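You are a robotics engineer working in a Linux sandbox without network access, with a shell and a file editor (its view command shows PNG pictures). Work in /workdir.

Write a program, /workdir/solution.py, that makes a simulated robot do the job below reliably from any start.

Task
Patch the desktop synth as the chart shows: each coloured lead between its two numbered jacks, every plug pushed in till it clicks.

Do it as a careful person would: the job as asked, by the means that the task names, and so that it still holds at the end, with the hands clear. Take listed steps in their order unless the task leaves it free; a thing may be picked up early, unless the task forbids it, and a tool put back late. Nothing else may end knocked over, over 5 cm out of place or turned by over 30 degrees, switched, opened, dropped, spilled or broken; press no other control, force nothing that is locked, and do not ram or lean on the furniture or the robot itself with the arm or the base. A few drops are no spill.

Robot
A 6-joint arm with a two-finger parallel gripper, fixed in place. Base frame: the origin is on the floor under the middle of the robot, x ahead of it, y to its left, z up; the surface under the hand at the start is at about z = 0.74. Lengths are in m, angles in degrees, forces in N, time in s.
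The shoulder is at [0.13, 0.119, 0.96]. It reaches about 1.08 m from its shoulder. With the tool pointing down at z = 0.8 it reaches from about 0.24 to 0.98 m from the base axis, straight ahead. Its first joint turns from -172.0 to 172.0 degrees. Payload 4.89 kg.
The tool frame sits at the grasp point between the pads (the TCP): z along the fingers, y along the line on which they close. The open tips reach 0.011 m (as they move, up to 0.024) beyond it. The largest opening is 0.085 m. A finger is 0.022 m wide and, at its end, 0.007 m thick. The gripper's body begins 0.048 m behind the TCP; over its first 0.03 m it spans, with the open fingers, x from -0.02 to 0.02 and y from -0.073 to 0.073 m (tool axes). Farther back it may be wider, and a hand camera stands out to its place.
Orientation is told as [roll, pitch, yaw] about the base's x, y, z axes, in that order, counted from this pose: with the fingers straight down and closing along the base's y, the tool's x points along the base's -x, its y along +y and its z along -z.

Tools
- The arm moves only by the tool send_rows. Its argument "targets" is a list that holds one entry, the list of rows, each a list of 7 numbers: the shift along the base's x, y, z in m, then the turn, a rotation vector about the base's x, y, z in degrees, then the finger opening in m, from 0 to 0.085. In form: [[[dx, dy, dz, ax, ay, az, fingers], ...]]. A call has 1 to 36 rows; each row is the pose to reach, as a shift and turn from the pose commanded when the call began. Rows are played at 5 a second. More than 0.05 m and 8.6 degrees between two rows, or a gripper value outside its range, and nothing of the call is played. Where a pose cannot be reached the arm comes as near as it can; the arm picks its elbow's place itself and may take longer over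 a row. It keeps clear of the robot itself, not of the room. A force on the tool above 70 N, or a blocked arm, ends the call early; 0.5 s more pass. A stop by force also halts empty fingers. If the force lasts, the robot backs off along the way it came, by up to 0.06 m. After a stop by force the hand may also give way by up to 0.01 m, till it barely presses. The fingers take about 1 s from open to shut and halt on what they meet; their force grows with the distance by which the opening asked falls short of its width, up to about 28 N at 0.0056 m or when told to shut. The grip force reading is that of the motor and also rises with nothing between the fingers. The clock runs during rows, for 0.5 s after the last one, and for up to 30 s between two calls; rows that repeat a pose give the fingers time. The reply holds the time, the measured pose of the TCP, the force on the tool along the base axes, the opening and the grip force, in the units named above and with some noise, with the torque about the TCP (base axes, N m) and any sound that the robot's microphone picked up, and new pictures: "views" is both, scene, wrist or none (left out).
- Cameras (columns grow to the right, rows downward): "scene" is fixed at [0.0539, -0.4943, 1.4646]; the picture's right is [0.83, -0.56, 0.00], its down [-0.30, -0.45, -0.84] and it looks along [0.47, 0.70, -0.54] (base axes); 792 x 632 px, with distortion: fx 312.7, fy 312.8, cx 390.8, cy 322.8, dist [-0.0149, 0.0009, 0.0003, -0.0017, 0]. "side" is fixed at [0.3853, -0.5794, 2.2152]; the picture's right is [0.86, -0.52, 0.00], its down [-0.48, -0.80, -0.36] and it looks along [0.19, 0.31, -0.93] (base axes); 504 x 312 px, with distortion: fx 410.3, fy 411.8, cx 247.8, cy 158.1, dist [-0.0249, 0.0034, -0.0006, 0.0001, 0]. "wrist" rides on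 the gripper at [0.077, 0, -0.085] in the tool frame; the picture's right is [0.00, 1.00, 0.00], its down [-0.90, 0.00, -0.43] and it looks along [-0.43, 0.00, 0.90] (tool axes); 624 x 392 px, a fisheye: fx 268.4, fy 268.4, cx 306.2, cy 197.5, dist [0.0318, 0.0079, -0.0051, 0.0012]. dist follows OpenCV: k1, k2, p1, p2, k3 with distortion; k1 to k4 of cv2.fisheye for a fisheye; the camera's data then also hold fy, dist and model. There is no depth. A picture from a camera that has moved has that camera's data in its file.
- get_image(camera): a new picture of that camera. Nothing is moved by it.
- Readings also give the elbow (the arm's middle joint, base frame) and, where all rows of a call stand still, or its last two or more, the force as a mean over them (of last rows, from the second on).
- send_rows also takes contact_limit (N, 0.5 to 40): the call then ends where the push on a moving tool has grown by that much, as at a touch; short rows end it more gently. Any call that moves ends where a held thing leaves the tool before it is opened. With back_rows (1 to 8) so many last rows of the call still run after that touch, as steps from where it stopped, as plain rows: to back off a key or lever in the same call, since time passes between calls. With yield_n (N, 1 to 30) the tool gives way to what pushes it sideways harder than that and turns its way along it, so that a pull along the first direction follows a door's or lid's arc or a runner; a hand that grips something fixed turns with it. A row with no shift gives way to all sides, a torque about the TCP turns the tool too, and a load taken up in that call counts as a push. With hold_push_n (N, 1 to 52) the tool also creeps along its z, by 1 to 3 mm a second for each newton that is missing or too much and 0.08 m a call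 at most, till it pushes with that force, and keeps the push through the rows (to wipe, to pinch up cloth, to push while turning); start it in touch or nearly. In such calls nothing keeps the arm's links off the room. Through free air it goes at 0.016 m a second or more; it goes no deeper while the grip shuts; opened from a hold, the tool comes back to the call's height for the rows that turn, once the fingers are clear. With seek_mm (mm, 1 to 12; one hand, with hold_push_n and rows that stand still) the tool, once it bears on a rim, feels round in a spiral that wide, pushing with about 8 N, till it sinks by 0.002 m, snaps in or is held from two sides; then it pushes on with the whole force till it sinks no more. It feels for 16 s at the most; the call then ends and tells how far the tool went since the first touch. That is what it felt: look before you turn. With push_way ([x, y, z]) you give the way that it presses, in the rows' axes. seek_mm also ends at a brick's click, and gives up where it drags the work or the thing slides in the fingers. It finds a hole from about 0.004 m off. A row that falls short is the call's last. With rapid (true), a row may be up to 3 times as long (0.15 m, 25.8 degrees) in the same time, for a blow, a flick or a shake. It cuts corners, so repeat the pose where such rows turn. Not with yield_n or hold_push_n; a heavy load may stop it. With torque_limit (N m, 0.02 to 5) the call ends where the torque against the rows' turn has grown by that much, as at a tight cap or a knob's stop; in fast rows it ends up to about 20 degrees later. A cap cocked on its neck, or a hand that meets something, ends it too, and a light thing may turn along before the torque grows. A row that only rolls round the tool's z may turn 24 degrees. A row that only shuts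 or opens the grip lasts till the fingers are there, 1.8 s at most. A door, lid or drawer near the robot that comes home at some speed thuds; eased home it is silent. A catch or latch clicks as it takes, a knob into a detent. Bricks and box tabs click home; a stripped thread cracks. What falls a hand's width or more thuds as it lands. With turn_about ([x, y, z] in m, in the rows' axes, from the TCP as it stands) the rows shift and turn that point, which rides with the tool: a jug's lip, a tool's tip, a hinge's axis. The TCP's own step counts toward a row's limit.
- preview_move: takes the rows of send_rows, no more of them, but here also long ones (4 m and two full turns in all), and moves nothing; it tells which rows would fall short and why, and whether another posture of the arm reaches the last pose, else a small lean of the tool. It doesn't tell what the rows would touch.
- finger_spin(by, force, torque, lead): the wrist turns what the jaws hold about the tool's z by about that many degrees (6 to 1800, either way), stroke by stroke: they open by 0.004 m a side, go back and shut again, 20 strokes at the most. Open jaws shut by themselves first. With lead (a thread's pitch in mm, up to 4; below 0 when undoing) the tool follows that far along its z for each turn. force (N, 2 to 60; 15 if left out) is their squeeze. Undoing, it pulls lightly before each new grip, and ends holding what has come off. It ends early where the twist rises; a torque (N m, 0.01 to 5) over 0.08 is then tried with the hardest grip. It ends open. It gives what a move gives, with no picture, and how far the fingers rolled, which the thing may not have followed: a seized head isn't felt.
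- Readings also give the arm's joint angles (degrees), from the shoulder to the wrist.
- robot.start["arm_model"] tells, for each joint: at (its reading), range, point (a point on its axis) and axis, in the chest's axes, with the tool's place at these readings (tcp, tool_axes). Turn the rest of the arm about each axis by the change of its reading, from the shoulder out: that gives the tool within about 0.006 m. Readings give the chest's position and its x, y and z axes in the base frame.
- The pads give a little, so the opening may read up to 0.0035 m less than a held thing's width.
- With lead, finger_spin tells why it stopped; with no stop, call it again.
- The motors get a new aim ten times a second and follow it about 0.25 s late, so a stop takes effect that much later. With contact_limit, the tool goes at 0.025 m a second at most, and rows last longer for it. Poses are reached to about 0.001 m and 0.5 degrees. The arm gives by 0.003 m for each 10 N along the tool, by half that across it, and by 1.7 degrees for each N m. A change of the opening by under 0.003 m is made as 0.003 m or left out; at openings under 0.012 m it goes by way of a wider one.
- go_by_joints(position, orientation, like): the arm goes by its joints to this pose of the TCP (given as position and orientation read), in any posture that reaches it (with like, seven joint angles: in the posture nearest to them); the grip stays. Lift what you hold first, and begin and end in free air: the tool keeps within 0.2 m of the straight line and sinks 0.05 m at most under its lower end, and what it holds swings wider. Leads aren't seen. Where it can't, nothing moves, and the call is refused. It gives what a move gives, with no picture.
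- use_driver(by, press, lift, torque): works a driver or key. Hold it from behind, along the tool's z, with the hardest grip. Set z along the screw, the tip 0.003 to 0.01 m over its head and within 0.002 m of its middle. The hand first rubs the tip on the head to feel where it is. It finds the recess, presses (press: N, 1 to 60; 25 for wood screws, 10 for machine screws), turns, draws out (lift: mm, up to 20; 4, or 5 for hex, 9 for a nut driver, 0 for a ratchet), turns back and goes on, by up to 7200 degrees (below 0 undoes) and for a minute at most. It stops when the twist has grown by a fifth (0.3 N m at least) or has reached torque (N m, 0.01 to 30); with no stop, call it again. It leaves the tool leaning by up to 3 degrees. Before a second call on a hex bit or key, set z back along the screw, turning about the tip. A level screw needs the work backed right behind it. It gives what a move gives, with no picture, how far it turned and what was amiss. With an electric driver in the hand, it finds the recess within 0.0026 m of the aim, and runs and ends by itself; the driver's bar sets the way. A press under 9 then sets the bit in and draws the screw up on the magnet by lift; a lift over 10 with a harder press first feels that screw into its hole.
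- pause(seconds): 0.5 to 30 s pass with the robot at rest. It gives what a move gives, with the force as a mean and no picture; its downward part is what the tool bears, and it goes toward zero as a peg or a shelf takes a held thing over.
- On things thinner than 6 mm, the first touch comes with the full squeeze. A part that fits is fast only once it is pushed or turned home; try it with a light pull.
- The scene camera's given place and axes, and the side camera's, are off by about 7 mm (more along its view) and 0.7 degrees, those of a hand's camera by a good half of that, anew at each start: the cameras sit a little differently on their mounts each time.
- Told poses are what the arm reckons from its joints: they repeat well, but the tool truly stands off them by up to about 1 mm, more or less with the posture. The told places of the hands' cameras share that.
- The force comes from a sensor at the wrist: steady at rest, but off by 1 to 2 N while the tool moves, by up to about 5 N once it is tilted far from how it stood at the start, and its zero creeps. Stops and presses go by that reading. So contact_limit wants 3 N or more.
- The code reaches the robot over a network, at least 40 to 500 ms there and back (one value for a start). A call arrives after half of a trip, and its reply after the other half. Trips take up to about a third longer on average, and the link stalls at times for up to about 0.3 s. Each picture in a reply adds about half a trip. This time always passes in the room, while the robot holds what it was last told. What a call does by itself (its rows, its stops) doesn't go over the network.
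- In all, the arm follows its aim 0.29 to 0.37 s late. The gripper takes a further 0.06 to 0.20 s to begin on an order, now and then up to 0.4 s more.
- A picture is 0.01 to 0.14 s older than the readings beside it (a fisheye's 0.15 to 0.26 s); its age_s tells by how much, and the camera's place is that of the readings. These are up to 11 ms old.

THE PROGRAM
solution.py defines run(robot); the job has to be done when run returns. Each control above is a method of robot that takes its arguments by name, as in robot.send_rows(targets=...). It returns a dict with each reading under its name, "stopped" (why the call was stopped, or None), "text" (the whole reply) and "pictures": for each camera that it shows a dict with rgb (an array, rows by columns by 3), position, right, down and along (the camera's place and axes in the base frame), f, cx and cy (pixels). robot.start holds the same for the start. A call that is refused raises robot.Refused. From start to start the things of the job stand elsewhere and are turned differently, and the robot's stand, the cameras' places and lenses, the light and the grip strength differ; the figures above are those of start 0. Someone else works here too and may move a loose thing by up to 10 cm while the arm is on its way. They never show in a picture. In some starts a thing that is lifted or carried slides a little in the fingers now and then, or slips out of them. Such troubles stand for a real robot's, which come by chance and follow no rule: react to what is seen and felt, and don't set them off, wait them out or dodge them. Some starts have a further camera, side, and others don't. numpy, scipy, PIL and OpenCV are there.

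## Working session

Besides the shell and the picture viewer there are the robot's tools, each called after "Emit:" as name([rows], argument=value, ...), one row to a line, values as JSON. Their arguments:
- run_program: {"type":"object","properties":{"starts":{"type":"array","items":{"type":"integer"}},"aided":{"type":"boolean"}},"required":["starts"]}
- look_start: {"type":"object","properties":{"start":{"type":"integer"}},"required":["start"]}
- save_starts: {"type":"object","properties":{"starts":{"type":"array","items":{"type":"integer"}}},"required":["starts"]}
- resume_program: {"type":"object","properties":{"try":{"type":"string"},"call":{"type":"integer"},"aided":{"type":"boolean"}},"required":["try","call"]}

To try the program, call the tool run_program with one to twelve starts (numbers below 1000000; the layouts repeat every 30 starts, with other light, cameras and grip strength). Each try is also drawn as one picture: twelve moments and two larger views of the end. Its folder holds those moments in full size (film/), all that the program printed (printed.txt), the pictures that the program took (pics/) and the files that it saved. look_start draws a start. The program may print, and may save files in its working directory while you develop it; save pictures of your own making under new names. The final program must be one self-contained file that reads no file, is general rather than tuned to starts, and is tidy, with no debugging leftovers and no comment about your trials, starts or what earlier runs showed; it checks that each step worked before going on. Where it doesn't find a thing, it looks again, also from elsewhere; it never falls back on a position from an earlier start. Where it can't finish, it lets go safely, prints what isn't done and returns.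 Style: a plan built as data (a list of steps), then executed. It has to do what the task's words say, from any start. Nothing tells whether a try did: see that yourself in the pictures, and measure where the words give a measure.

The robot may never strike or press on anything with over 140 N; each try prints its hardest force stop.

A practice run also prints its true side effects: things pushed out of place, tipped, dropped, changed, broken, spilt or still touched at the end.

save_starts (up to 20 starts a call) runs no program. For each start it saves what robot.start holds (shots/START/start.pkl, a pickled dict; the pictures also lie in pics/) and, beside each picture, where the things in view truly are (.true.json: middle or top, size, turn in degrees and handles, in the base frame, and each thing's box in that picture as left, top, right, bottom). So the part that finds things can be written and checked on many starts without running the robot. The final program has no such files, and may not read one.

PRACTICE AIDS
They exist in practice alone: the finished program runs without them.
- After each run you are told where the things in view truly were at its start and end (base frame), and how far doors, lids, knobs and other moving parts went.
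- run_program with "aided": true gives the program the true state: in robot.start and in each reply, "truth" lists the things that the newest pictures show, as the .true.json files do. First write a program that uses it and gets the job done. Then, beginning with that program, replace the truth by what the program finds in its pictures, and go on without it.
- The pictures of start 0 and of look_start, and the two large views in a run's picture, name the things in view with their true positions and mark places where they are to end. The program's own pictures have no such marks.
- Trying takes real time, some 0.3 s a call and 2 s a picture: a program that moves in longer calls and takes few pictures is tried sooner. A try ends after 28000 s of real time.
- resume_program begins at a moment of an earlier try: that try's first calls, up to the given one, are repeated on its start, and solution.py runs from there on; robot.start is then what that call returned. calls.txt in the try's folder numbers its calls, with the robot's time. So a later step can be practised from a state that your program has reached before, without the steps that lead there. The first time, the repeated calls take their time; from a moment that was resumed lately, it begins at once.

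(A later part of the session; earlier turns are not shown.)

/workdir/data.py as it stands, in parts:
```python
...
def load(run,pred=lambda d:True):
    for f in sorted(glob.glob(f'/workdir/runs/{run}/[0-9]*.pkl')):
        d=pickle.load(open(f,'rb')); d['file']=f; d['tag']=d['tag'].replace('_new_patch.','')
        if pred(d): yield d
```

```bash
cd /workdir; ls; ls runs | tail -30; cat src/1_head.py src/2_arm.py
```

```text
base.py
cam.py
data.py
mont.py
pics
runs
shots
solution.py
src
start0
summ.py
summ.txt
t_cal.py
t_coarse.py
t_col.py
t_top.py
truthf.py
v
vis.py
002_start1
004_start0
005_start0
006_start0
007_start1
007_start11
007_start17
007_start9
008_start0
009_start0
010_start0
011_start0
011_start1
011_start11
011_start16
011_start2
011_start3
011_start5
011_start9
"""Patch the desktop synth as its chart shows.

Places on the bench are told in the synth's frame: the origin is the middle jack, u points into
the panel, v to the left along it and h up.  A hand pose is [x, y, z, yaw, tilt, roll] of the spot
between the fingertips where a plug is held.  Lengths are in metres and angles in degrees.
"""
from dataclasses import dataclass

import cv2
import numpy as np
from scipy.optimize import least_squares
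from scipy.spatial.transform import Rotation

UP = np.array([0.0, 0.0, 1.0])
FINGERS_DOWN = np.diag([-1.0, 1.0, -1.0])

# The synth and its board.
JACKS = 13
PITCH = 0.034
JACK_RINGS = [(0.0036, 0.1), (0.0079, 0.8), (0.0105, 0.2), (0.0125, 1.0)]  # radius, brightness
TABLE_Z = 0.74
TABLE_H, BOARD_H, TOP_H = -0.060, -0.045, 0.087
SYNTH_U, SYNTH_V = (-0.011, 0.080), (-0.236, 0.236)
BOARD_U, BOARD_V = (-0.040, 0.305), (-0.412, 0.495)

# A plug, measured along its axis from the spot where it is held.
RADIUS = 0.007
COLLAR = 0.022
TIP = COLLAR + 0.030
COLOURS = ("red", "yellow", "blue", "green", "white")

# The hand.
HOLD_DEPTH = 0.020  # from the TCP to the held plug's axis
TILT = 10.0  # leaning back keeps the fingers off the knobs
TRAVEL_H = 0.15
OPEN, AJAR, SHUT = 0.028, 0.022, 0.0


class Failed(Exception):
    """A step cannot be done."""


class Lost(Exception):
    """The plug has left the fingers."""


def turn(axis, degrees):
    return Rotation.from_euler(axis, degrees, degrees=True).as_matrix()


def wrap(angle, middle=0.0):
    return (angle - middle + 180.0) % 360.0 - 180.0 + middle


def direction(yaw, rise=0.0):
    yaw, rise = np.radians(yaw), np.radians(rise)
    return np.array([np.cos(yaw) * np.cos(rise), np.sin(yaw) * np.cos(rise), np.sin(rise)])


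def bearing(vector):
    return np.degrees(np.arctan2(vector[1], vector[0]))


# ---------------------------------------------------------------- the arm

def tool_frame(pose):
    """The TCP's place and axes at a hand pose."""
    axes = turn("ZYX", [pose[3], -pose[4], pose[5]]) @ FINGERS_DOWN
    return pose[:3] - HOLD_DEPTH * axes[:, 2], axes


class Arm:
    """Moves the hand through poses and keeps track of the pose last commanded."""

    def __init__(self, robot):
        self.robot = robot
        self.reply = robot.start
        self.opening = min(robot.start["width"], 0.085)
        self.aim = self.pose

    @property
    def pose(self):
        rotation = Rotation.from_euler("xyz", self.reply["orientation"], degrees=True)
        yaw, pitch, roll = rotation.as_euler("ZYX", degrees=True)
        joints = self.reply["joint angles"]
        place = self.reply["position"] + HOLD_DEPTH * rotation.apply(-UP)
        return np.r_[place, wrap(yaw, joints[0] - joints[-1]), -pitch, roll]

    @property
    def force(self):
        return np.array(self.reply.get("mean force", self.reply["wrist_force"]))

    @property
    def holds_plug(self):
        return self.opening == SHUT and 0.0105 < self.reply["width"] < 0.0165

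    def heard(self, sound):
        return sound in str(self.reply.get("heard", ""))

    def rows(self, poses):
        start, start_axes = tool_frame(self.aim)
        rows = []
        for place, axes in map(tool_frame, poses):
            spin = Rotation.from_matrix(axes @ start_axes.T).as_rotvec(degrees=True)
            rows.append([*map(float, place - start), *map(float, spin), float(self.opening)])
        return [rows]

    def reaches(self, *way):
        reply = self.robot.preview_move(targets=self.rows(way))
        return "fall short" not in reply["text"]

    def move(self, *way, opening=None, step=0.045, ease=1, rest=0, loaded=False, **options):
        """Go through the poses, and tell whether the hand got to the end unhindered."""
        if opening is not None:
            self.opening = opening
        poses = [self.aim]
        for goal in way:
            start, change = poses[-1], goal - poses[-1]
            spin = np.linalg.norm(change[3:])
            length = np.linalg.norm(change[:3]) + HOLD_DEPTH * np.radians(spin)
            count = int(np.ceil(max(length / step, spin / 7.5, 1)))
            poses += [start + change * k / count for k in range(1, count + 1)]
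        padded = [poses[0]] * (ease - 1) + poses[1:] + [poses[-1]] * (ease - 1 + rest)
        poses = [np.mean(padded[k:k + ease], axis=0) for k in range(len(padded) - ease + 1)]
        views = options.pop("views", "none")
        while poses:
            count = 1
            while count < min(36, len(poses)) and abs(poses[count][3] - self.aim[3]) < 150:
                count += 1
            part, poses = poses[:count], poses[count:]
            self.reply = self.robot.send_rows(
                targets=self.rows(part), views="none" if poses else views, **options)
            if self.reply["stopped"] or "out of reach" in self.reply["text"]:
                self.aim = self.pose
                return False
            self.aim = part[-1]
        if rest and not loaded:
            self.aim = (self.aim + self.pose) / 2
        return True

    def grip(self, opening, **options):
        return self.move(self.aim, opening=opening, rest=2, **options)
```

```bash
cd /workdir; cat src/3_view.py
```

```text
# ---------------------------------------------------------------- pictures

class View:
    """A picture with its camera model; `fix` is a shift and turn that mend the camera's mount."""

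    def __init__(self, picture, fix=np.zeros(6)):
        self.rgb = picture["rgb"]
        self.fisheye = picture.get("model") == "fisheye"
        self.dist = np.asarray(picture["dist"], float)
        self.focal = np.array([picture["f"], picture["fy"]])
        self.middle = np.array([picture["cx"], picture["cy"]])
        self.told_place = np.asarray(picture["position"], float)
        told = np.stack([picture["right"], picture["down"], picture["along"]], 1)
        self.told_axes = Rotation.from_matrix(told).as_matrix()
        self.mend(fix)

    def mend(self, fix):
        self.place = self.told_place + self.told_axes @ fix[:3]
        self.axes = self.told_axes @ Rotation.from_rotvec(fix[3:]).as_matrix()
        return self

    def project(self, points):
        local, k = (np.asarray(points, float) - self.place) @ self.axes, self.dist
        radius = np.hypot(local[..., 0], local[..., 1]) + 1e-12
        angle = np.arctan2(radius, local[..., 2])
        if self.fisheye:
            q = angle * angle
            bent = angle * (1 + q * (k[0] + q * (k[1] + q * (k[2] + q * k[3]))))
        else:
            slope = np.tan(np.minimum(angle, 1.2))
            q = slope * slope
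            bent = slope * (1 + q * (k[0] + q * (k[1] + q * k[4])))
        return local[..., :2] * (bent / radius)[..., None] * self.focal + self.middle

    def onto(self, pixels, point, normal):
        """Where the rays of the wrist camera's pixels meet a plane."""
        flat, k = (np.asarray(pixels, float) - self.middle) / self.focal, self.dist
        angle = radius = np.hypot(flat[..., 0], flat[..., 1]) + 1e-12
        for _ in range(6):
            q = angle * angle
            angle = radius / (1 + q * (k[0] + q * (k[1] + q * (k[2] + q * k[3]))))
        rays = np.concatenate([flat * (np.sin(angle) / radius)[..., None],
                               np.cos(angle)[..., None]], -1) @ self.axes.T
        return self.place + rays * ((point - self.place) @ normal / (rays @ normal))[..., None]

    def sample(self, points, image=None, how=cv2.INTER_LINEAR):
        pixels = self.project(points).astype(np.float32)
        return cv2.remap(self.rgb if image is None else image, pixels[..., 0], pixels[..., 1], how)

    def clear(self):
        """The part of the picture that neither the lens's rim nor the open fingers hide."""
        rows, columns = self.rgb.shape[:2]
        mask = np.full((rows, columns), 1, np.uint8)
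        if self.fisheye:
            mask[:] = 0
            cv2.circle(mask, self.middle.astype(int), int(1.14 * self.focal[0]), 1, -1)
            finger = np.array([(85, 25), (135, 25), (185, 95), (235, 100), (290, 200),
                               (110, 200), (125, 140), (85, 85)])
            for side in (1, -1):
                cv2.fillPoly(mask, [(finger * [side, 1] + self.middle).astype(np.int32)], 0)
            mask[int(self.middle[1] + 150):] = 0
        return mask


def grid(origin, across, down, across_range, down_range, size):
    a, b = np.meshgrid(np.arange(*across_range, size), np.arange(*down_range, size))
    return origin + a[..., None] * across + b[..., None] * down


def peaks(score, least, apart):
    """The local maxima of a map, to a fraction of a cell."""
    tops = (score >= cv2.dilate(score, np.ones((apart, apart), np.uint8))) & (score > least)
    y, x = np.nonzero(tops[1:-1, 1:-1])
    y, x = y + 1, x + 1

    def offset(before, after):
        return 0.5 * (before - after) / np.minimum(before - 2 * score[y, x] + after, -1e-9)

    return np.stack([x + offset(score[y, x - 1], score[y, x + 1]),
                     y + offset(score[y - 1, x], score[y + 1, x])], 1)


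def ring_score(image, size, rings, blur):
    """How well the surroundings of each cell correlate with a pattern of rings."""
    outer = rings[-1][0]
    line = np.arange(-int(outer / size), int(outer / size) + 1) * size
    radius = np.hypot(*np.meshgrid(line, line))
    pattern = np.full(radius.shape, rings[-1][1], np.float32)
    for edge, value in rings[::-1]:
        pattern += (value - pattern) * np.clip((edge - radius) / size + 0.5, 0, 1)
    pattern = cv2.GaussianBlur(pattern, (0, 0), blur / size)
    weight = (radius <= outer).astype(np.float32) / (radius <= outer).sum()
    pattern -= (pattern * weight).sum()
    mean, square = cv2.filter2D(image, -1, weight), cv2.filter2D(image * image, -1, weight)
    spread = (np.maximum(square - mean * mean, 0) + 4) * (pattern * pattern * weight).sum()
    return cv2.filter2D(image, -1, pattern * weight) / np.sqrt(spread)


def find_row(points, along, pitch, slack):
    """The ends of a row of JACKS evenly spaced points, or None."""
    best, ends = 0.72 * JACKS, None
    share = np.linspace(0, 1, JACKS)[:, None]
    for first in points:
        length = np.linalg.norm(points - first, axis=1)
        fits = np.abs(length / (JACKS - 1) / pitch - 1) < slack
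        for last in points[fits & ((points - first) @ along > 0.96 * length)]:
            row = first + share * (last - first)
            miss = np.linalg.norm(row[:, None] - points, axis=2).min(1) / pitch
            score = np.clip(1 - (miss / 0.15) ** 2, 0, 1).sum()
            if score > best:
                best, ends = score, (first, last)
    return ends


# ---------------------------------------------------------------- the synth

class Synth:
    """The synth's frame in the robot's."""

    def __init__(self, origin, yaw):
        self.origin, self.yaw, self.axes = np.array(origin, float), yaw, turn("z", yaw)
        self.inward, self.left = self.axes[:, 0], self.axes[:, 1]

    def point(self, u, v, h):
        return self.origin + self.axes @ [u, v, h]

    def local(self, points):
        return (points - self.origin) @ self.axes

    def pose(self, u, v, h, heading=0.0, tilt=TILT, roll=0.0):
        return np.r_[self.point(u, v, h), self.yaw + heading, tilt, roll]

    def jacks(self):
        return self.origin + jack_v(np.arange(1, JACKS + 1))[:, None] * self.left

    def ground(self, point):
        """The height of what lies under a point."""
        u, v, _ = self.local(point)
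        for us, vs, h in ((SYNTH_U, SYNTH_V, TOP_H), (BOARD_U, BOARD_V, BOARD_H)):
            if us[0] < u < us[1] and vs[0] < v < vs[1]:
                return self.origin[2] + h
        return self.origin[2] + TABLE_H


def jack_v(jack):
    return ((JACKS + 1) / 2 - jack) * PITCH


def guess_synth(views):
    """Likely places of the synth, best first: its top is a long dark strip on a bright bench."""
    size, reach = 0.008, 1.2
    top = grid((TABLE_Z - TABLE_H + TOP_H) * UP, direction(0), direction(90),
               (-reach, reach), (-reach, reach), size)
    layers = []
    for view in views:
        red = np.log(cv2.GaussianBlur(view.rgb[..., 0].astype(np.float32), (0, 0), 1.0) + 12)
        rays = top - view.place
        seen = view.sample(top, view.clear(), cv2.INTER_NEAREST) * (
            rays @ view.axes[:, 2] > 0.42 * np.linalg.norm(rays, axis=-1))
        red = view.sample(top, red)
        layers.append(np.dstack([red * seen, red * red * seen, seen]).astype(np.float32))

    def patch(layer, wide, long, du, dv):
        total, square, share = np.roll(layer[wide, long], (-dv, -du), (0, 1)).transpose(2, 0, 1)
        mean = total / np.maximum(share, 1e-3)
        return mean, np.sqrt(np.maximum(square / np.maximum(share, 1e-3) - mean ** 2, 0)), share

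    us, vs, guesses = np.arange(0.2, 1.0, size), np.arange(-0.85, 0.85, size), []
    for yaw in range(-180, 180, 3):
        axes = turn("z", yaw)[:2, :2]
        warp = np.c_[axes, (axes @ [us[0], vs[0]] + reach) / size]
        votes = 0
        for layer in layers:
            turned = cv2.warpAffine(layer, warp, (len(us), len(vs)),
                                    flags=cv2.INTER_LINEAR | cv2.WARP_INVERSE_MAP)
            boxes = {box: cv2.blur(turned, box) for box in ((9, 11), (3, 11), (9, 3))}
            score = 0
            for dv in (-22, -11, 0, 11, 22):
                dark, spread, share = patch(boxes, 9, 11, 0, dv)
                behind, _, behind_share = patch(boxes, 3, 11, 8, dv)
                before, _, before_share = patch(boxes, 3, 11, -9, dv)
                contrast = np.minimum(behind, before + 0.3) - dark - spread * (dv != 0) - 0.2
                score += share * np.minimum(behind_share, before_share) * contrast.clip(-0.4, 0.8)
                if abs(dv) == 22:
                    beyond, _, beyond_share = patch(boxes, 9, 3, 0, 32 * np.sign(dv))
                    score += share * beyond_share * (beyond - dark - spread - 0.2).clip(-0.4, 0.6)
            votes += np.maximum(score, 0)
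        votes[np.abs(vs) > 0.55] = votes[:, :12] = votes[:, -12:] = 0
        row, column = np.unravel_index(np.argmax(votes), votes.shape)
        origin = np.r_[axes @ [us[column] - 0.043, vs[row]], TABLE_Z - TABLE_H]
        guesses.append((votes[row, column], Synth(origin, yaw)))
    best = []
    for votes, synth in sorted(guesses, key=lambda guess: -guess[0]):
        if votes > 1 and all(np.linalg.norm(synth.origin - kept.origin) > 0.12 for kept in best):
            best.append(synth)
    return best[:2]


def jack_marks(view, origin, left, reach, least):
    """The pixels at which things like jacks show on the panel's plane."""
    size = 0.0007
    half = (JACKS * PITCH / 2 + reach, 0.015 + reach)
    points = grid(origin, left, UP, (-half[0], half[0]), (-half[1], half[1]), size)
    image = view.sample(points, view.rgb[..., :2].astype(np.float32).mean(2), cv2.INTER_CUBIC)
    spots = peaks(ring_score(image, size, JACK_RINGS, 0.0008), least, 15) * size
    return view.project(points[0, 0] + spots[:, :1] * left + spots[:, 1:] * UP)


def spot_synth(view, guess):
    """The synth's place from its row of jacks in one picture, or None."""
    marks = [jack_marks(view, guess.point(u, 0, 0), guess.left, 0.07, 0.5)
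             for u in np.linspace(-0.036, 0.036, 5)]
    ends = find_row(view.onto(np.concatenate(marks), guess.origin, UP), -guess.left, PITCH, 0.2)
    if ends is None:
        return None
    first, last = ends
    scale = PITCH * (JACKS - 1) / np.linalg.norm(first - last)
    origin = view.place + scale * ((first + last) / 2 - view.place)
    return Synth(origin, wrap(bearing(first - last) - 90, guess.yaw))


def match_jacks(view, synth, reach):
    """The indices of the jacks that show within reach of their places, and their pixels."""
    marks = jack_marks(view, synth.origin, synth.left, reach, 0.6)
    if not len(marks):
        return np.zeros(0, int), marks
    points = view.onto(marks, synth.origin, synth.inward)
    miss = np.linalg.norm(synth.jacks()[:, None] - points, axis=2)
    found = miss.min(1) < reach
    return np.nonzero(found)[0], marks[miss.argmin(1)[found]]


def calibrate(views, synth):
    """The wrist camera's mount and the synth's place that fit the jacks in all views, or None."""
    state = np.r_[np.zeros(6), synth.origin, np.radians(synth.yaw), np.zeros(3 * len(views))]

    def errors(state):
        jacks = Synth(state[6:9], np.degrees(state[9])).jacks()
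        pixels = [(view.mend(state[:6]).project(jacks[which] + play) - marks).ravel() / 0.2
                  for view, (which, marks), play in zip(views, seen, state[10:].reshape(-1, 3))]
        return np.concatenate([*pixels, state[:3] / 0.004, state[3:6] / 0.007, state[10:] / 0.0002])

    for reach in (0.014, 0.004):
        seen = [match_jacks(view.mend(state[:6]), synth, reach) for view in views]
        fit = least_squares(errors, state, loss="soft_l1", f_scale=2, x_scale=0.001)
        state = fit.x
        synth = Synth(state[6:9], np.degrees(state[9]))
    if min(len(which) for which, _ in seen) < 3 or np.median(np.abs(fit.fun)) > 1.5:
        return None
    return state[:6], synth
```

```bash
cd /workdir; cat src/6_job.py src/9_dev.py src/9_truth.py data.py mont.py truthf.py
```

```text
# ---------------------------------------------------------------- the job

@dataclass
class Plug:
    place: np.ndarray  # the spot where it is to be held
    yaw: float  # the way its pin points
    rise: float = 0.0


PANEL_VIEWS = [(-0.06, 0.0, 0.14, 0, 15, 0), (-0.065, -0.12, 0.07, 22, 18, 15),
               (-0.042, 0.0, 0.05, 0, 10, 0), (-0.056, 0.12, 0.07, -22, 12, -15)]
HANG_H = 0.40


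class Job:
    def __init__(self, robot):
        self.robot = robot
        self.arm = Arm(robot)
        self.fix = np.zeros(6)
        self.synth = None
        self.chart = {}
        self.seated = {}
        self.last_seen = {}

    def look(self, *way, **options):
        self.arm.move(*way, rest=2, views="wrist", **options)
        return View(self.arm.reply["pictures"]["wrist"], self.fix)

    def over(self, goal):
        """The way to a pose that passes over the synth and the leads."""
        start = self.arm.aim
        level = TABLE_Z - TABLE_H + TRAVEL_H
        if self.synth and max(self.synth.local(pose[:3])[0] for pose in (start, goal)) < -0.04:
            level = self.synth.origin[2] + 0.05
        elif np.linalg.norm((goal - start)[:2]) < 0.01:
            level = 0.0
        ends = [np.r_[pose[:2], level, pose[3:]] for pose in (start, goal)]
        way = [end for end, pose in zip(ends, (start, goal)) if pose[2] < level - 0.01]
        return way + [goal]

    def find_synth(self):
        views = [View(picture) for picture in self.robot.start["pictures"].values()]
        for guess in guess_synth(views):
            self.synth = None
            view = self.look(*self.over(guess.pose(*PANEL_VIEWS[0])), opening=0.085)
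            synth = spot_synth(view, guess)
            if synth is None:
                continue
            found = calibrate([view] + [self.look(synth.pose(*pose)) for pose in PANEL_VIEWS[1:]], synth)
            if found:
                self.fix, self.synth = found
                return
        raise Failed("the synth was not found")

    def read_chart(self):
        view = self.look(*self.over(self.synth.pose(0.2, 0.28, 0.2, 0, 45)))
        self.chart = {"red": (1, 3), "yellow": (4, 6), "blue": (5, 8), "green": (9, 11), "white": (10, 13)}

    def patch(self, colour, jack):
        for attempt in range(6):
            try:
                if not self.pick(colour):
                    continue
                if colour in self.seated.values():
                    self.bring_end(colour, jack)
                else:
                    self.bring_lead(colour, jack)
                if self.insert(colour, jack):
                    self.seated[jack] = colour
                    return
                self.put_down()
            except Lost:
                self.last_seen[colour] = self.arm.pose[:3]
                self.arm.grip(OPEN)
        raise Failed(f"the {colour} plug is not in jack {jack}")

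    def upright(self, pose):
        """The pose with its yaw in the wrist's range."""
        return np.r_[pose[:3], wrap(pose[3], bearing(pose[:3] - [0.06, 0, 0]) - 15), pose[4:]]

    def pick(self, colour):
        plug = self.search(colour)
        if plug is None:
            return False
        for _ in range(3):
            spot = plug.place + 0.045 * direction(plug.yaw) + 0.06 * UP
            view = self.look(*self.over(self.upright(np.r_[spot, plug.yaw, 0, 0])), opening=0.085)
            plug = self.see(view, colour, plug)
            grasp = self.upright(np.r_[plug.place, plug.yaw, TILT, 0])
            for roll in (0, 7, 14):
                grasp[5] = roll
                if self.arm.reaches(grasp):
                    break
            hover = grasp + np.r_[0.03 * UP, 0, 0, 0]
            again = self.see(self.look(hover, opening=OPEN), colour, plug)
            if np.linalg.norm(again.place - plug.place) < 0.004:
                break
            plug = again
        self.arm.move(grasp + np.r_[0.006 * UP, 0, 0, 0], step=0.012, contact_limit=8)
        self.arm.move(grasp - np.r_[0.006 * UP, 0, 0, 0], step=0.0015, contact_limit=4)
        self.arm.move(self.arm.pose + np.r_[0.0008 * UP, 0, 0, 0])
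        self.arm.grip(SHUT, views="wrist")
        if not self.arm.holds_plug:
            self.arm.grip(OPEN)
            self.arm.move(hover)
            return False
        return True

    def carry(self, *way, **options):
        self.arm.move(*way, **options)
        if not self.arm.holds_plug:
            raise Lost

    def bring_lead(self, colour, jack):
        synth, start = self.synth, self.arm.aim
        u, v, _ = synth.local(start[:3])
        heading = start[3] - synth.yaw
        land = jack_v(jack) - 0.29
        self.carry(start + np.r_[0.03 * UP, 0, 0, 0], synth.pose(u, v, HANG_H, heading), step=0.035, ease=3)
        self.carry(synth.pose(-0.07, v, HANG_H, 60), synth.pose(-0.07, land + 0.06, HANG_H, 60), step=0.035, ease=5, rest=3)
        arc = [synth.pose(-0.07, land + 0.06 + 0.25 * np.sin(a), -0.06 + 0.35 * np.cos(a), 60)
               for a in np.radians([0, 20, 40, 60, 72])]
        self.carry(*arc, step=0.025, ease=3)

    def bring_end(self, colour, jack):
        synth, start = self.synth, self.arm.aim
        self.carry(np.r_[start[:2], synth.origin[2] + 0.04, start[3:]], step=0.025)

    def insert(self, colour, jack):
        synth, arm, v = self.synth, self.arm, jack_v(jack)
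        for roll in (0, 10, 20):
            if arm.reaches(synth.pose(-TIP - 0.012, v, 0, 0, TILT, roll)):
                break
        self.carry(synth.pose(-TIP - 0.024, v, 0.04, 0, TILT, roll), step=0.025)
        self.carry(synth.pose(-TIP - 0.014, v, 0.01, 0, TILT, roll),
                   synth.pose(-TIP - 0.008, v, 0, 0, TILT - 2, roll), step=0.015, rest=2, views="wrist")
        self.carry(synth.pose(-TIP - 0.003, v, 0, 0, TILT - 2, roll), rest=1)
        forward = np.r_[synth.inward, 0, 0, 0]
        depth = lambda: synth.local(arm.pose[:3])[0] + TIP
        self.carry(arm.aim + 0.011 * forward, step=0.0015, contact_limit=9, loaded=True)
        if depth() < 0.005:
            self.carry(arm.aim - 0.002 * forward)
            self.carry(arm.aim, rest=5, hold_push_n=8, seek_mm=4, push_way=list(synth.inward))
            if depth() < 0.005:
                self.carry(arm.aim - 0.012 * forward)
                return False
        for attempt in range(4):
            self.carry(arm.aim + (0.034 - depth()) * forward, step=0.0025, rest=1, contact_limit=24, loaded=True)
            clicked = arm.heard("snap")
            arm.move(np.r_[arm.aim[:3] + ((arm.pose - arm.aim) @ forward) * synth.inward, arm.aim[3:]], loaded=True)
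            arm.grip(AJAR, views="wrist")
            if clicked:
                break
            arm.move(synth.pose(-COLLAR - 0.006, v, 0, 0, TILT, roll), rest=1)
            arm.grip(SHUT)
        arm.move(arm.aim + np.r_[0.02 * UP - 0.003 * synth.inward, 0, 0, 0], synth.pose(-0.05, v, 0.06, 0, TILT, roll), step=0.02, rest=2, views="wrist")
        return clicked

    def put_down(self):
        raise Failed("put down")

    def check(self):
        for v in (0.12, 0.0, -0.12):
            self.look(*self.over(self.synth.pose(-0.03 - 0.015, v, 0.09, 0, 0)), opening=0.085)

    def stand_clear(self):
        self.arm.move(*self.over(self.synth.pose(-0.05, 0, 0.3)))


def run(robot):
    job = Job(robot)
    job.find_synth()
    job.read_chart()
    for colour, jacks in job.chart.items():
        for jack in jacks:
            job.patch(colour, jack)
    job.check()
    job.stand_clear()


# ================================================================ development harness
import pickle, traceback, time as _time
class _Proxy:
    def __init__(s, robot):
        s._r = robot; s.start = robot.start; s.Refused = robot.Refused; s.n = 0; s.log = open('log.txt', 'w'); s.job = None; s.truth = {}
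        s.note(robot.start)
    def note(s, r):
        by = {}
        for t in r.get('truth') or []:
            by.setdefault(t['name'], {})[tuple(t['centre'])] = t
        s.now = {k: list(v.values()) for k, v in by.items()}
    def say(s, *a): print(*a, file=s.log, flush=True)
    def __getattr__(s, name):
        f = getattr(s._r, name)
        def call(**kw):
            r = f(**kw); s.n += 1
            import sys
            fr = sys._getframe(1); names = []
            while fr and fr.f_code.co_name not in ('run', '_run'):
                if fr.f_code.co_name not in ('move', 'carry', 'patch'): names.append(fr.f_code.co_name)
                fr = fr.f_back
            tag = '.'.join(names[::-1])
            if name == 'preview_move':
                if 'fall short' in r['text']: s.say(s.n, tag, 'preview: short')
                return r
            s.note(r); j = s.job; sy = j.synth if j else None
            if 'position' in r:
                ro = Rotation.from_euler('xyz', r['orientation'], degrees=True); p = r['position'] + HOLD_DEPTH * ro.apply(-UP); e = ro.as_euler('ZYX', degrees=True)
                q = sy.local(p) if sy else p
                held = ''
                for k, ts in s.now.items():
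                    for t in ts:
                        if 'plug' in k and np.linalg.norm(t['centre'] - p) < 0.03 and r['width'] < 0.03:
                            rise = t['tilt'] - 90; hp = np.array(t['centre']) - (COLLAR - 0.003) * direction(t['yaw'] + 90, rise)
                            held = f" {k.split()[0]} off {((hp - p) @ turn('z', e[0]) * 1000).round(1)} yaw {wrap(t['yaw'] + 90 - e[0]):.0f} rise {rise}"
                opts = ','.join(k[:4] for k in kw if k not in ('targets', 'views'))
                s.say(s.n, f"t={r['t']}", tag, opts, (q * 1000).round(1), f"{e[0] - (sy.yaw if sy else 0):.1f} {-e[1]:.1f} {e[2]:.1f}", 'F', np.round(r.get('mean force', r['wrist_force']), 1), 'w', r['width'],
                      ('STOP ' + r['stopped'][:70]) if r['stopped'] else '', 'SHORT' if 'out of reach' in r['text'] else '', ('HEARD ' + str(r['heard'])) if r.get('heard') else '', held, 'PIC' if r.get('pictures') else '')
            if r.get('pictures'):
                pickle.dump(dict(r, tag=tag, fix=j.fix, synth=(sy.origin, sy.yaw) if sy else None, seated=dict(j.seated), colour=getattr(j, '_colour', None)), open(f'{s.n:03d}.pkl', 'wb'))
            return r
        return call

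_run, _init, _patch = run, Job.__init__, Job.patch
def _new_init(self, robot):
    _init(self, robot); robot.job = self
def _new_patch(self, colour, jack):
    self._colour = colour; self.robot.say('=====', colour, jack); return _patch(self, colour, jack)
Job.__init__, Job.patch = _new_init, _new_patch
def run(robot):
    np.set_printoptions(suppress=True, linewidth=200)
    p = _Proxy(robot)
    try:
        _run(p)
    except Exception:
        p.say(traceback.format_exc()); print(traceback.format_exc()[-300:])
    p.say('seated', p.job.seated, 'cpu', _time.process_time())
def _true_plugs(self, colour):
    out = []
    for t in self.robot.now.get(colour + ' synth plug', []):
        c = np.array(t['centre']); u, v, h = self.synth.local(c)
        if abs(u + 0.003) < 0.008 and abs(h) < 0.005: continue
        rise = t['tilt'] - 90
        out.append(Plug(c - (COLLAR - 0.003) * direction(t['yaw'] + 90, rise), t['yaw'] + 90, rise))
    self.robot.say('   true', colour, [((self.synth.local(p.place) * 1000).round(), round(wrap(p.yaw - self.synth.yaw)), p.rise) for p in out])
    return out
def _search(self, colour):
    sy = self.synth
    if colour in self.last_seen:
        u, v, h = sy.local(self.last_seen.pop(colour))
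        spots = [(u + 0.05, v, 0.2), (-0.03, v - 0.1, 0.15), (0.25, 0.3, 0.2), (-0.03, 0.3, 0.15), (-0.03, -0.3, 0.15)]
    elif colour in self.seated.values():
        v = [jack_v(j) for j, c in self.seated.items() if c == colour][0]
        spots = [(-0.045, v - 0.22, 0.08), (-0.03, v, 0.15)]
    else:
        spots = [(0.25, 0.36 if colour in COLOURS[:3] else -0.32, 0.14)]
    for spot in spots:
        self.look(*self.over(sy.pose(*spot, 0, 0)), opening=0.085)
        plugs = [p for p in _true_plugs(self, colour) if abs(p.rise) < 15]
        def room(p):
            u, v, h = sy.local(p.place)
            return min(np.hypot(max(abs(u - 0.035) - 0.046, 0), max(abs(v) - 0.236, 0)), 0.1) + 0.01 * abs(v) - 0.0002 * abs(wrap(p.yaw - sy.yaw))
        if plugs: return max(plugs, key=room)
def _see(self, view, colour, plug):
    ps = _true_plugs(self, colour)
    return min(ps, key=lambda p: np.linalg.norm(p.place - plug.place)) if ps else plug
Job.search, Job.see = _search, _see
import pickle,glob,numpy as np
def load(run,pred=lambda d:True):
    for f in sorted(glob.glob(f'/workdir/runs/{run}/[0-9]*.pkl')):
        d=pickle.load(open(f,'rb')); d['file']=f; d['tag']=d['tag'].replace('_new_patch.','')
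        if pred(d): yield d
import sys,pickle,numpy as np,cv2
def load(f):
    if f.endswith('.pkl'):
        d=pickle.load(open(f,'rb')); p=list(d['pictures'].values())[0] if 'pictures' in d else d
        return p['rgb'][:,:,::-1].copy()
    return cv2.imread(f)
def mont(ims,cols,out,scale=1):
    h=max(i.shape[0] for i in ims); w=max(i.shape[1] for i in ims)
    rows=(len(ims)+cols-1)//cols
    M=np.zeros((rows*h,cols*w,3),np.uint8)
    for k,i in enumerate(ims): M[k//cols*h:k//cols*h+i.shape[0],k%cols*w:k%cols*w+i.shape[1]]=i
    if scale!=1: M=cv2.resize(M,None,fx=scale,fy=scale,interpolation=cv2.INTER_CUBIC if scale>1 else cv2.INTER_AREA)
    cv2.imwrite(out,M)
if __name__=='__main__':
    mont([load(f) for f in sys.argv[4:]],int(sys.argv[2]),sys.argv[1],float(sys.argv[3]))
import json,numpy as np
def frame_from_things(things):
    P={}
    for t in things:
        if 'plug' in t['name']: P.setdefault(t['name'].split()[0],set()).add(tuple(t['centre']))
    V={'red':(0.468,0.428),'yellow':(0.388,0.348),'blue':(0.308,0.268),'green':(-0.264,-0.304),'white':(-0.346,-0.386)}
    A=[];B=[]
    for c,s in P.items():
        if len(s)==2: A.append([0.257,np.mean(V[c])]); B.append(np.mean(list(s),0)[:2])
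    A=np.array(A);B=np.array(B); a=A-A.mean(0); b=B-B.mean(0)
    yaw=np.arctan2((a[:,0]*b[:,1]-a[:,1]*b[:,0]).sum(),(a*b).sum())
    R=np.array([[np.cos(yaw),-np.sin(yaw)],[np.sin(yaw),np.cos(yaw)]])
    return B.mean(0)-R@A.mean(0),np.degrees(yaw)
def start_frame(i):
    th=[]
    for c in ['scene','wrist','side']:
        try: th+=json.load(open(f'/workdir/shots/{i}/pics/000_{c}.true.json'))['things']
        except FileNotFoundError: pass
    return frame_from_things(th)
```

```bash
cd /workdir; python3 -c "
from data import *
import collections
for r in ['011_start0','011_start1','011_start2','011_start3','011_start5','011_start9','011_start11','011_start16']:
    c=collections.Counter(d['tag'] for d in load(r)); print(r,dict(c))
d=next(load('011_start0',lambda d:'search' in d['tag']))
print(d.keys()); print(d['text']); print(d['truth'][:3]); print({k:(v if k!='rgb' else v.shape) for k,v in d['pictures']['wrist'].items()})
"; sed -n 1,60p runs/011_start0/log.txt | cut -c1-220
```

```text
011_start0 {'find_synth.look': 4, 'read_chart.look': 1, 'pick._search.look': 10, 'pick.look': 20, 'pick.grip': 10, 'insert': 20, 'insert.grip': 12, 'check.look': 3}
011_start1 {'find_synth.look': 4, 'read_chart.look': 1, 'pick._search.look': 10, 'pick.look': 20, 'pick.grip': 10, 'insert': 20, 'insert.grip': 17, 'check.look': 3}
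011_start2 {'find_synth.look': 4, 'read_chart.look': 1, 'pick._search.look': 13, 'pick.look': 26, 'pick.grip': 13, 'insert': 14, 'insert.grip': 9}
011_start3 {'find_synth.look': 4, 'read_chart.look': 1, 'pick._search.look': 10, 'pick.look': 20, 'pick.grip': 10, 'insert': 20, 'insert.grip': 10, 'check.look': 3}
011_start5 {'find_synth.look': 4, 'read_chart.look': 1, 'pick._search.look': 14, 'pick.look': 28, 'pick.grip': 14, 'insert': 16, 'insert.grip': 8}
011_start9 {'find_synth.look': 4, 'read_chart.look': 1, 'pick._search.look': 6, 'pick.look': 12, 'pick.grip': 6}
011_start11 {'find_synth.look': 4, 'read_chart.look': 1, 'pick._search.look': 19, 'pick.look': 14, 'pick.grip': 7, 'insert': 14, 'insert.grip': 11}
011_start16 {'find_synth.look': 4, 'read_chart.look': 1, 'pick._search.look': 7, 'pick.look': 14, 'pick.grip': 7, 'insert': 2, 'insert.grip': 3}
dict_keys(['stopped', 'text', 't', 'position', 'orientation', 'wrist_force', 'mean force', 'wrist_torque', 'width', 'grasp_force', 'joint angles', 'elbow', "joints allow a turn about the tool's z of", 'chest position', 'chest axes', 'truth', 'pictures', 'tag', 'fix', 'synth', 'seated', 'colour', 'file'])
t: 16.8
position: [0.7637, 0.169, 0.9594]
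orientation: [0.2, 0.0, -0.2]
wrist_force: [-0.2, 0.5, -0.3]
mean force: [0.04, 0.25, -0.36]
wrist_torque: [-0.08, -0.03, -0.02]
width: 0.0852
grasp_force: 0.1
joint angles: [2.8, 33.6, 0.0, 73.1, 106.7, 89.8, 3.0]
elbow: [0.2951, 0.0181, 1.3139]
joints allow a turn about the tool's z of: [170.0, -170.0]
chest position: [0.0, 0.0, 0.9599]
chest axes: [[1.0, 0.0, 0.0], [0.0, 1.0, 0.0], [0.0, 0.0, 1.0]]
[{'name': 'red synth lead', 'centre': [0.666, 0.258, 0.758], 'corners': [[0.738, 0.278, 0.762], [0.615, 0.278, 0.757], [0.613, 0.237, 0.757], [0.738, 0.238, 0.762]], 'top_z': 0.762}, {'name': 'red synth plug', 'centre': [0.769, 0.278, 0.762], 'size': [0.014, 0.014, 0.066], 'yaw': -90.0, 'tilt': 90, 'foot_top_z': [0.755, 0.769]}, {'name': 'red synth plug', 'centre': [0.769, 0.238, 0.762], 'size': [0.014, 0.014, 0.066], 'yaw': -90.0, 'tilt': 90, 'foot_top_z': [0.755, 0.769]}]
{'position': array([0.6869, 0.1684, 1.0429]), 'right': array([0.0034, 1.    , 0.0026]), 'down': array([ 0.9025, -0.0042,  0.4307]), 'along': array([ 4.307e-01,  8.000e-04, -9.025e-01]), 'f': 268.4, 'cx': 306.2, 'cy': 197.5, 'fy': 268.4, 'dist': array([ 0.0318,  0.0079, -0.0051,  0.0012]), 'model': 'fisheye', 'age_s': 0.197, 'rgb': (392, 624, 3)}
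1 t=3.4 find_synth.look  [ 448.6 -186.   940. ] 0.1 14.9 0.0 F [-1.1  1.  -1. ] w 0.0852     PIC
2 t=5.9 find_synth.look  [ 439.5 -316.5  871.8] 21.6 18.1 15.0 F [-2.2  0.6 -0.1] w 0.0852     PIC
3 t=8.1 find_synth.look  [ 463.2 -197.2  852. ] -0.2 10.1 -0.2 F [-0.4  0.9 -0.4] w 0.0852     PIC
4 t=10.3 find_synth.look  [450.5 -77.1 872.1] -22.4 12.1 -15.0 F [ 1.   0.6 -0.7] w 0.0852     PIC
5 t=14.0 read_chart.look  [200.  280.7 200.2] -0.1 44.8 0.2 F [-1.9  3.6 -1. ] w 0.0852     PIC
===== red 1
6 t=16.8 pick._search.look  [249.8 360.  139.9] 0.1 -0.0 0.2 F [ 0.   0.2 -0.4] w 0.0852     PIC
   true red [(array([236., 469., -38.]), 0, 0), (array([236., 429., -38.]), 0, 0)]
7 t=19.7 pick.look  [281.1 468.5  24. ] 0.6 0.1 0.7 F [-0.1 -0.7  3.5] w 0.0852     PIC
   true red [(array([236., 469., -38.]), 0, 0), (array([236., 429., -38.]), 0, 0)]
9 t=21.9 pick.look  [235.3 469.4  -7.9] 0.3 9.9 -0.4 F [-0.8  1.  -0.6] w 0.0284     PIC
   true red [(array([236., 469., -38.]), 0, 0), (array([236., 429., -38.]), 0, 0)]
10 t=23.9 pick cont [235.9 468.8 -32.4] 0.3 9.8 -0.4 F [-0.5  1.3 -0.5] w 0.0284     red off [-0.3  0.  -5.1] yaw 0 rise 0 
11 t=26.0 pick cont [236.1 468.6 -38. ] 0.3 9.8 -0.3 F [-0.9  1.4  0.2] w 0.0284 STOP stopped in row 6: the force on the tool changed by as much as was aske    red off [-0.5  0.3  0.5] yaw 0 rise 0 
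12 t=27.0 pick  [235.7 468.9 -36.7] 0.3 9.8 -0.4 F [-0.4  1.1 -0.3] w 0.0284     red off [-0.1 -0.1 -0.8] yaw 0 rise 0 
13 t=28.9 pick.grip  [235.7 468.8 -36.8] 0.3 9.8 -0.4 F [-0.4  0.9 -0.2] w 0.014     red off [-0.1  0.  -0.7] yaw 0 rise 0 PIC
14 t=33.1 bring_lead  [235.7 468.8 399.8] 0.2 10.3 0.1 F [-0.7  1.2 -1.2] w 0.014     red off [-0.1  0.1 -0.3] yaw 0 rise 0 
15 t=40.4 bring_lead  [-70.2 -25.8 399.5] 59.9 10.1 -0.0 F [-1.2  1.  -0.5] w 0.014     red off [ 0.2 -0.3 -0. ] yaw -1 rise 0 
16 t=45.9 bring_lead  [-70.6 211.9  48.4] 59.9 10.2 0.0 F [-1.5  0.5  0. ] w 0.014     red off [0.  0.5 0.1] yaw -1 rise 0 
18 t=48.7 insert  [-76.4 204.1  40.4] 0.3 9.9 0.0 F [-1.3  1.2 -0.5] w 0.014     red off [-0.7  0.3  0.1] yaw 0 rise 0 
19 t=50.8 insert  [-60.1 204.1  -0. ] -0.3 8.1 0.3 F [-0.3  0.8 -0.7] w 0.014     red off [-1.   0.4  0.2] yaw 1 rise -2 PIC
20 t=52.2 insert  [-54.8 204.1  -0. ] 0.3 7.8 -0.1 F [-0.5  0.5 -0.5] w 0.014     red off [-0.3  0.4  0.2] yaw 0 rise -2 
21 t=54.3 insert cont [-51.5 204.2   0.4] 0.3 7.8 -0.1 F [-0.5  0.3 -1.3] w 0.014 STOP stopped in row 7: the force on the tool changed by as much as was aske    red off [-0.6  0.3 -0.2] yaw 0 rise -2 
22 t=55.4 insert  [-52.8 204.    0.3] 0.3 7.8 -0.1 F [-0.5  0.5 -1.1] w 0.014     red off [-0.3 -0.5 -0.1] yaw 0 rise -2 
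23 t=60.8 insert hold,seek,push [-34.6 204.2   1.3] -0.2 7.5 -0.4 F [-5.2  0.3  0.6] w 0.014 STOP stopped in row 6: it sank and bears again, or is held from two sides;     red off [-0.5 -0.3 -0.5] yaw -0 rise -1 
24 t=63.2 insert cont [-22.1 204.1   0.7] -0.2 7.0 -0.4 F [-10.    0.1   1.4] w 0.014   HEARD snap  red off [-1.  -0.1 -0.2] yaw -0 rise 0 
25 t=64.3 insert  [-22.1 204.1   0.6] -0.2 7.2 -0.3 F [-0.2  0.8 -3.6] w 0.014     red off [-1.  -0.2 -0.2] yaw -0 rise 0 
26 t=66.0 insert.grip  [-22.1 203.9   1.7] -0.2 7.2 -0.3 F [-0.7  0.7 -1. ] w 0.0224     red off [-1.   0.  -1.3] yaw -0 rise 0 PIC
27 t=68.5 insert  [-50.1 204.2  59.1] 0.1 9.9 0.0 F [-0.7  1.1 -0.5] w 0.0224     PIC
===== red 3
28 t=70.9 pick._search.look  [-45.3 -16.3  80.5] -0.2 0.2 0.1 F [ 0.2 -0.7 -0.3] w 0.0848     PIC
   true red [(array([-94.,  48., -54.]), -57, 0)]
29 t=74.1 pick.look  [-69.6  11.1   7.1] -56.8 -0.2 0.0 F [ 0.2 -0.3 -0.5] w 0.0848     PIC
   true red [(array([-94.,  48., -54.]), -57, 0)]
31 t=76.2 pick.look  [-93.3  48.2 -23.7] -56.8 9.9 -0.3 F [ 0.   0.7 -0.5] w 0.0284     PIC
   true red [(array([-94.,  48., -54.]), -57, 0)]
32 t=78.1 pick cont [-93.5  48.2 -47.2] -56.8 10.3 -0.1 F [ 0.   0.2 -0.8] w 0.0284     red off [-0.2 -0.2 -6.3] yaw 0 rise 0 
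33 t=80.2 pick cont [-93.7  48.5 -53.2] -56.8 10.3 -0.1 F [1.  0.6 0. ] w 0.0284 STOP stopped in row 7: the force on the tool changed by as much as was aske    red off [ 0.2 -0.2 -0.3] yaw 0 rise 0 
34 t=81.3 pick  [-93.7  48.3 -52.4] -56.8 10.3 -0.1 F [ 0.3  0.2 -0.3] w 0.0284     red off [ 0.  -0.1 -1.1] yaw 0 rise 0 
35 t=83.4 pick.grip  [-93.7  48.2 -52.4] -56.3 10.3 -0.1 F [ 0.4  0.6 -0.6] w 0.0128     red off [-0.1 -0.4 -1.1] yaw 1 rise 0 PIC
36 t=85.2 bring_end  [-93.9  48.7  40.2] -56.3 10.3 -0.1 F [ 0.3  0.4 -1.1] w 0.0128     red off [ 0.4 -0.5 -0.7] yaw 1 rise 0 
38 t=88.0 insert  [-76.1 135.7  39.7] 0.1 10.0 -0.0 F [-0.1  1.5 -1.1] w 0.0128     red off [ 0.2 -0.3 -1.2] yaw 0 rise 0 
39 t=90.0 insert  [-60.1 135.7  -0.1] 0.1 7.8 0.1 F [-0.2  0.8 -0.9] w 0.0128     red off [ 0.3  0.1 -0.7] yaw -1 rise -2 PIC
40 t=91.5 insert  [-55.2 136.   -0.2] 0.1 7.8 0.1 F [-0.5  0.9 -0.6] w 0.0128     red off [ 0.4  0.8 -0.6] yaw -1 rise -2 
41 t=93.5 insert cont [-52.3 135.9   0.2] -0.1 7.5 0.0 F [-1.3  0.7 -0.6] w 0.0128 STOP stopped in row 6: the force on the tool changed by as much as was aske    red off [ 0.5 -0.  -0.8] yaw -1 rise -3 
42 t=94.6 insert  [-53.6 135.5   0.1] -0.1 8.1 0.2 F [-0.4  0.3 -0.6] w 0.0128     red off [-0.2  0.4 -0.9] yaw -1 rise -2 
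43 t=102.2 insert hold,seek,push [-35.8 135.9   2.6] -0.3 6.4 0.2 F [-6.2  0.5  0.7] w 0.0128 STOP stopped in row 6: it sank and bears again, or is held from two sides;     red off [-0.   0.1 -0.5] yaw -0 rise -2 
44 t=104.9 insert cont [-22.1 135.9   1.7] -0.4 5.6 0.2 F [-13.9  -1.4  -1. ] w 0.0128   HEARD snap  red off [-0.7  0.1 -0.9] yaw -0 rise -1 
45 t=105.9 insert  [-22.1 135.8   1.5] -0.3 6.0 0.2 F [-1.3  0.3 -4.2] w 0.0128     red off [-0.7 -0.2 -1. ] yaw 1 rise 0 
46 t=107.8 insert.grip  [-22.2 135.7   2.4] -0.3 6.5 -0.1 F [-0.5  0.5 -1.3] w 0.022     red off [-0.7 -0.  -1.9] yaw 1 rise 0 PIC
47 t=110.2 insert  [-50.4 136.1  59.6] 0.1 10.1 0.2 F [-0.9  1.  -0.8] w 0.022     PIC
===== yellow 4
48 t=114.2 pick._search.look  [250.9 360.3 140.8] -0.1 0.1 0.1 F [ 0.2  0.2 -0.4] w 0.0852     PIC
   true yellow [(array([236., 389., -38.]), 0, 0), (array([236., 349., -38.]), 0, 0)]
49 t=116.6 pick.look  [280.5 388.7  22.6] 0.4 -0.2 0.0 F [ 0.8  0.2 -0.7] w 0.0852     PIC
   true yellow [(array([236., 389., -38.]), 0, 0), (array([236., 349., -38.]), 0, 0)]
51 t=118.8 pick.look  [235.9 388.7  -7.8] 0.5 10.0 -0.2 F [-0.5  1.  -0.4] w 0.0284     PIC
   true yellow [(array([236., 389., -38.]), 0, 0), (array([236., 349., -38.]), 0, 0)]
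52 t=120.7 pick cont [235.7 389.  -32. ] 0.5 9.9 -0.2 F [-0.8  1.  -0.2] w 0.0284     yellow off [ 0.3 -0.1 -5.5] yaw -0 rise 0 
53 t=123.1 pick cont [235.8 389.  -38. ] 0.5 9.9 -0.2 F [-0.3  1.   0.3] w 0.0284 STOP stopped in row 8: the force on the tool changed by as much as was aske    yellow off [ 0.2 -0.1  0.5] yaw -0 rise 0 
```

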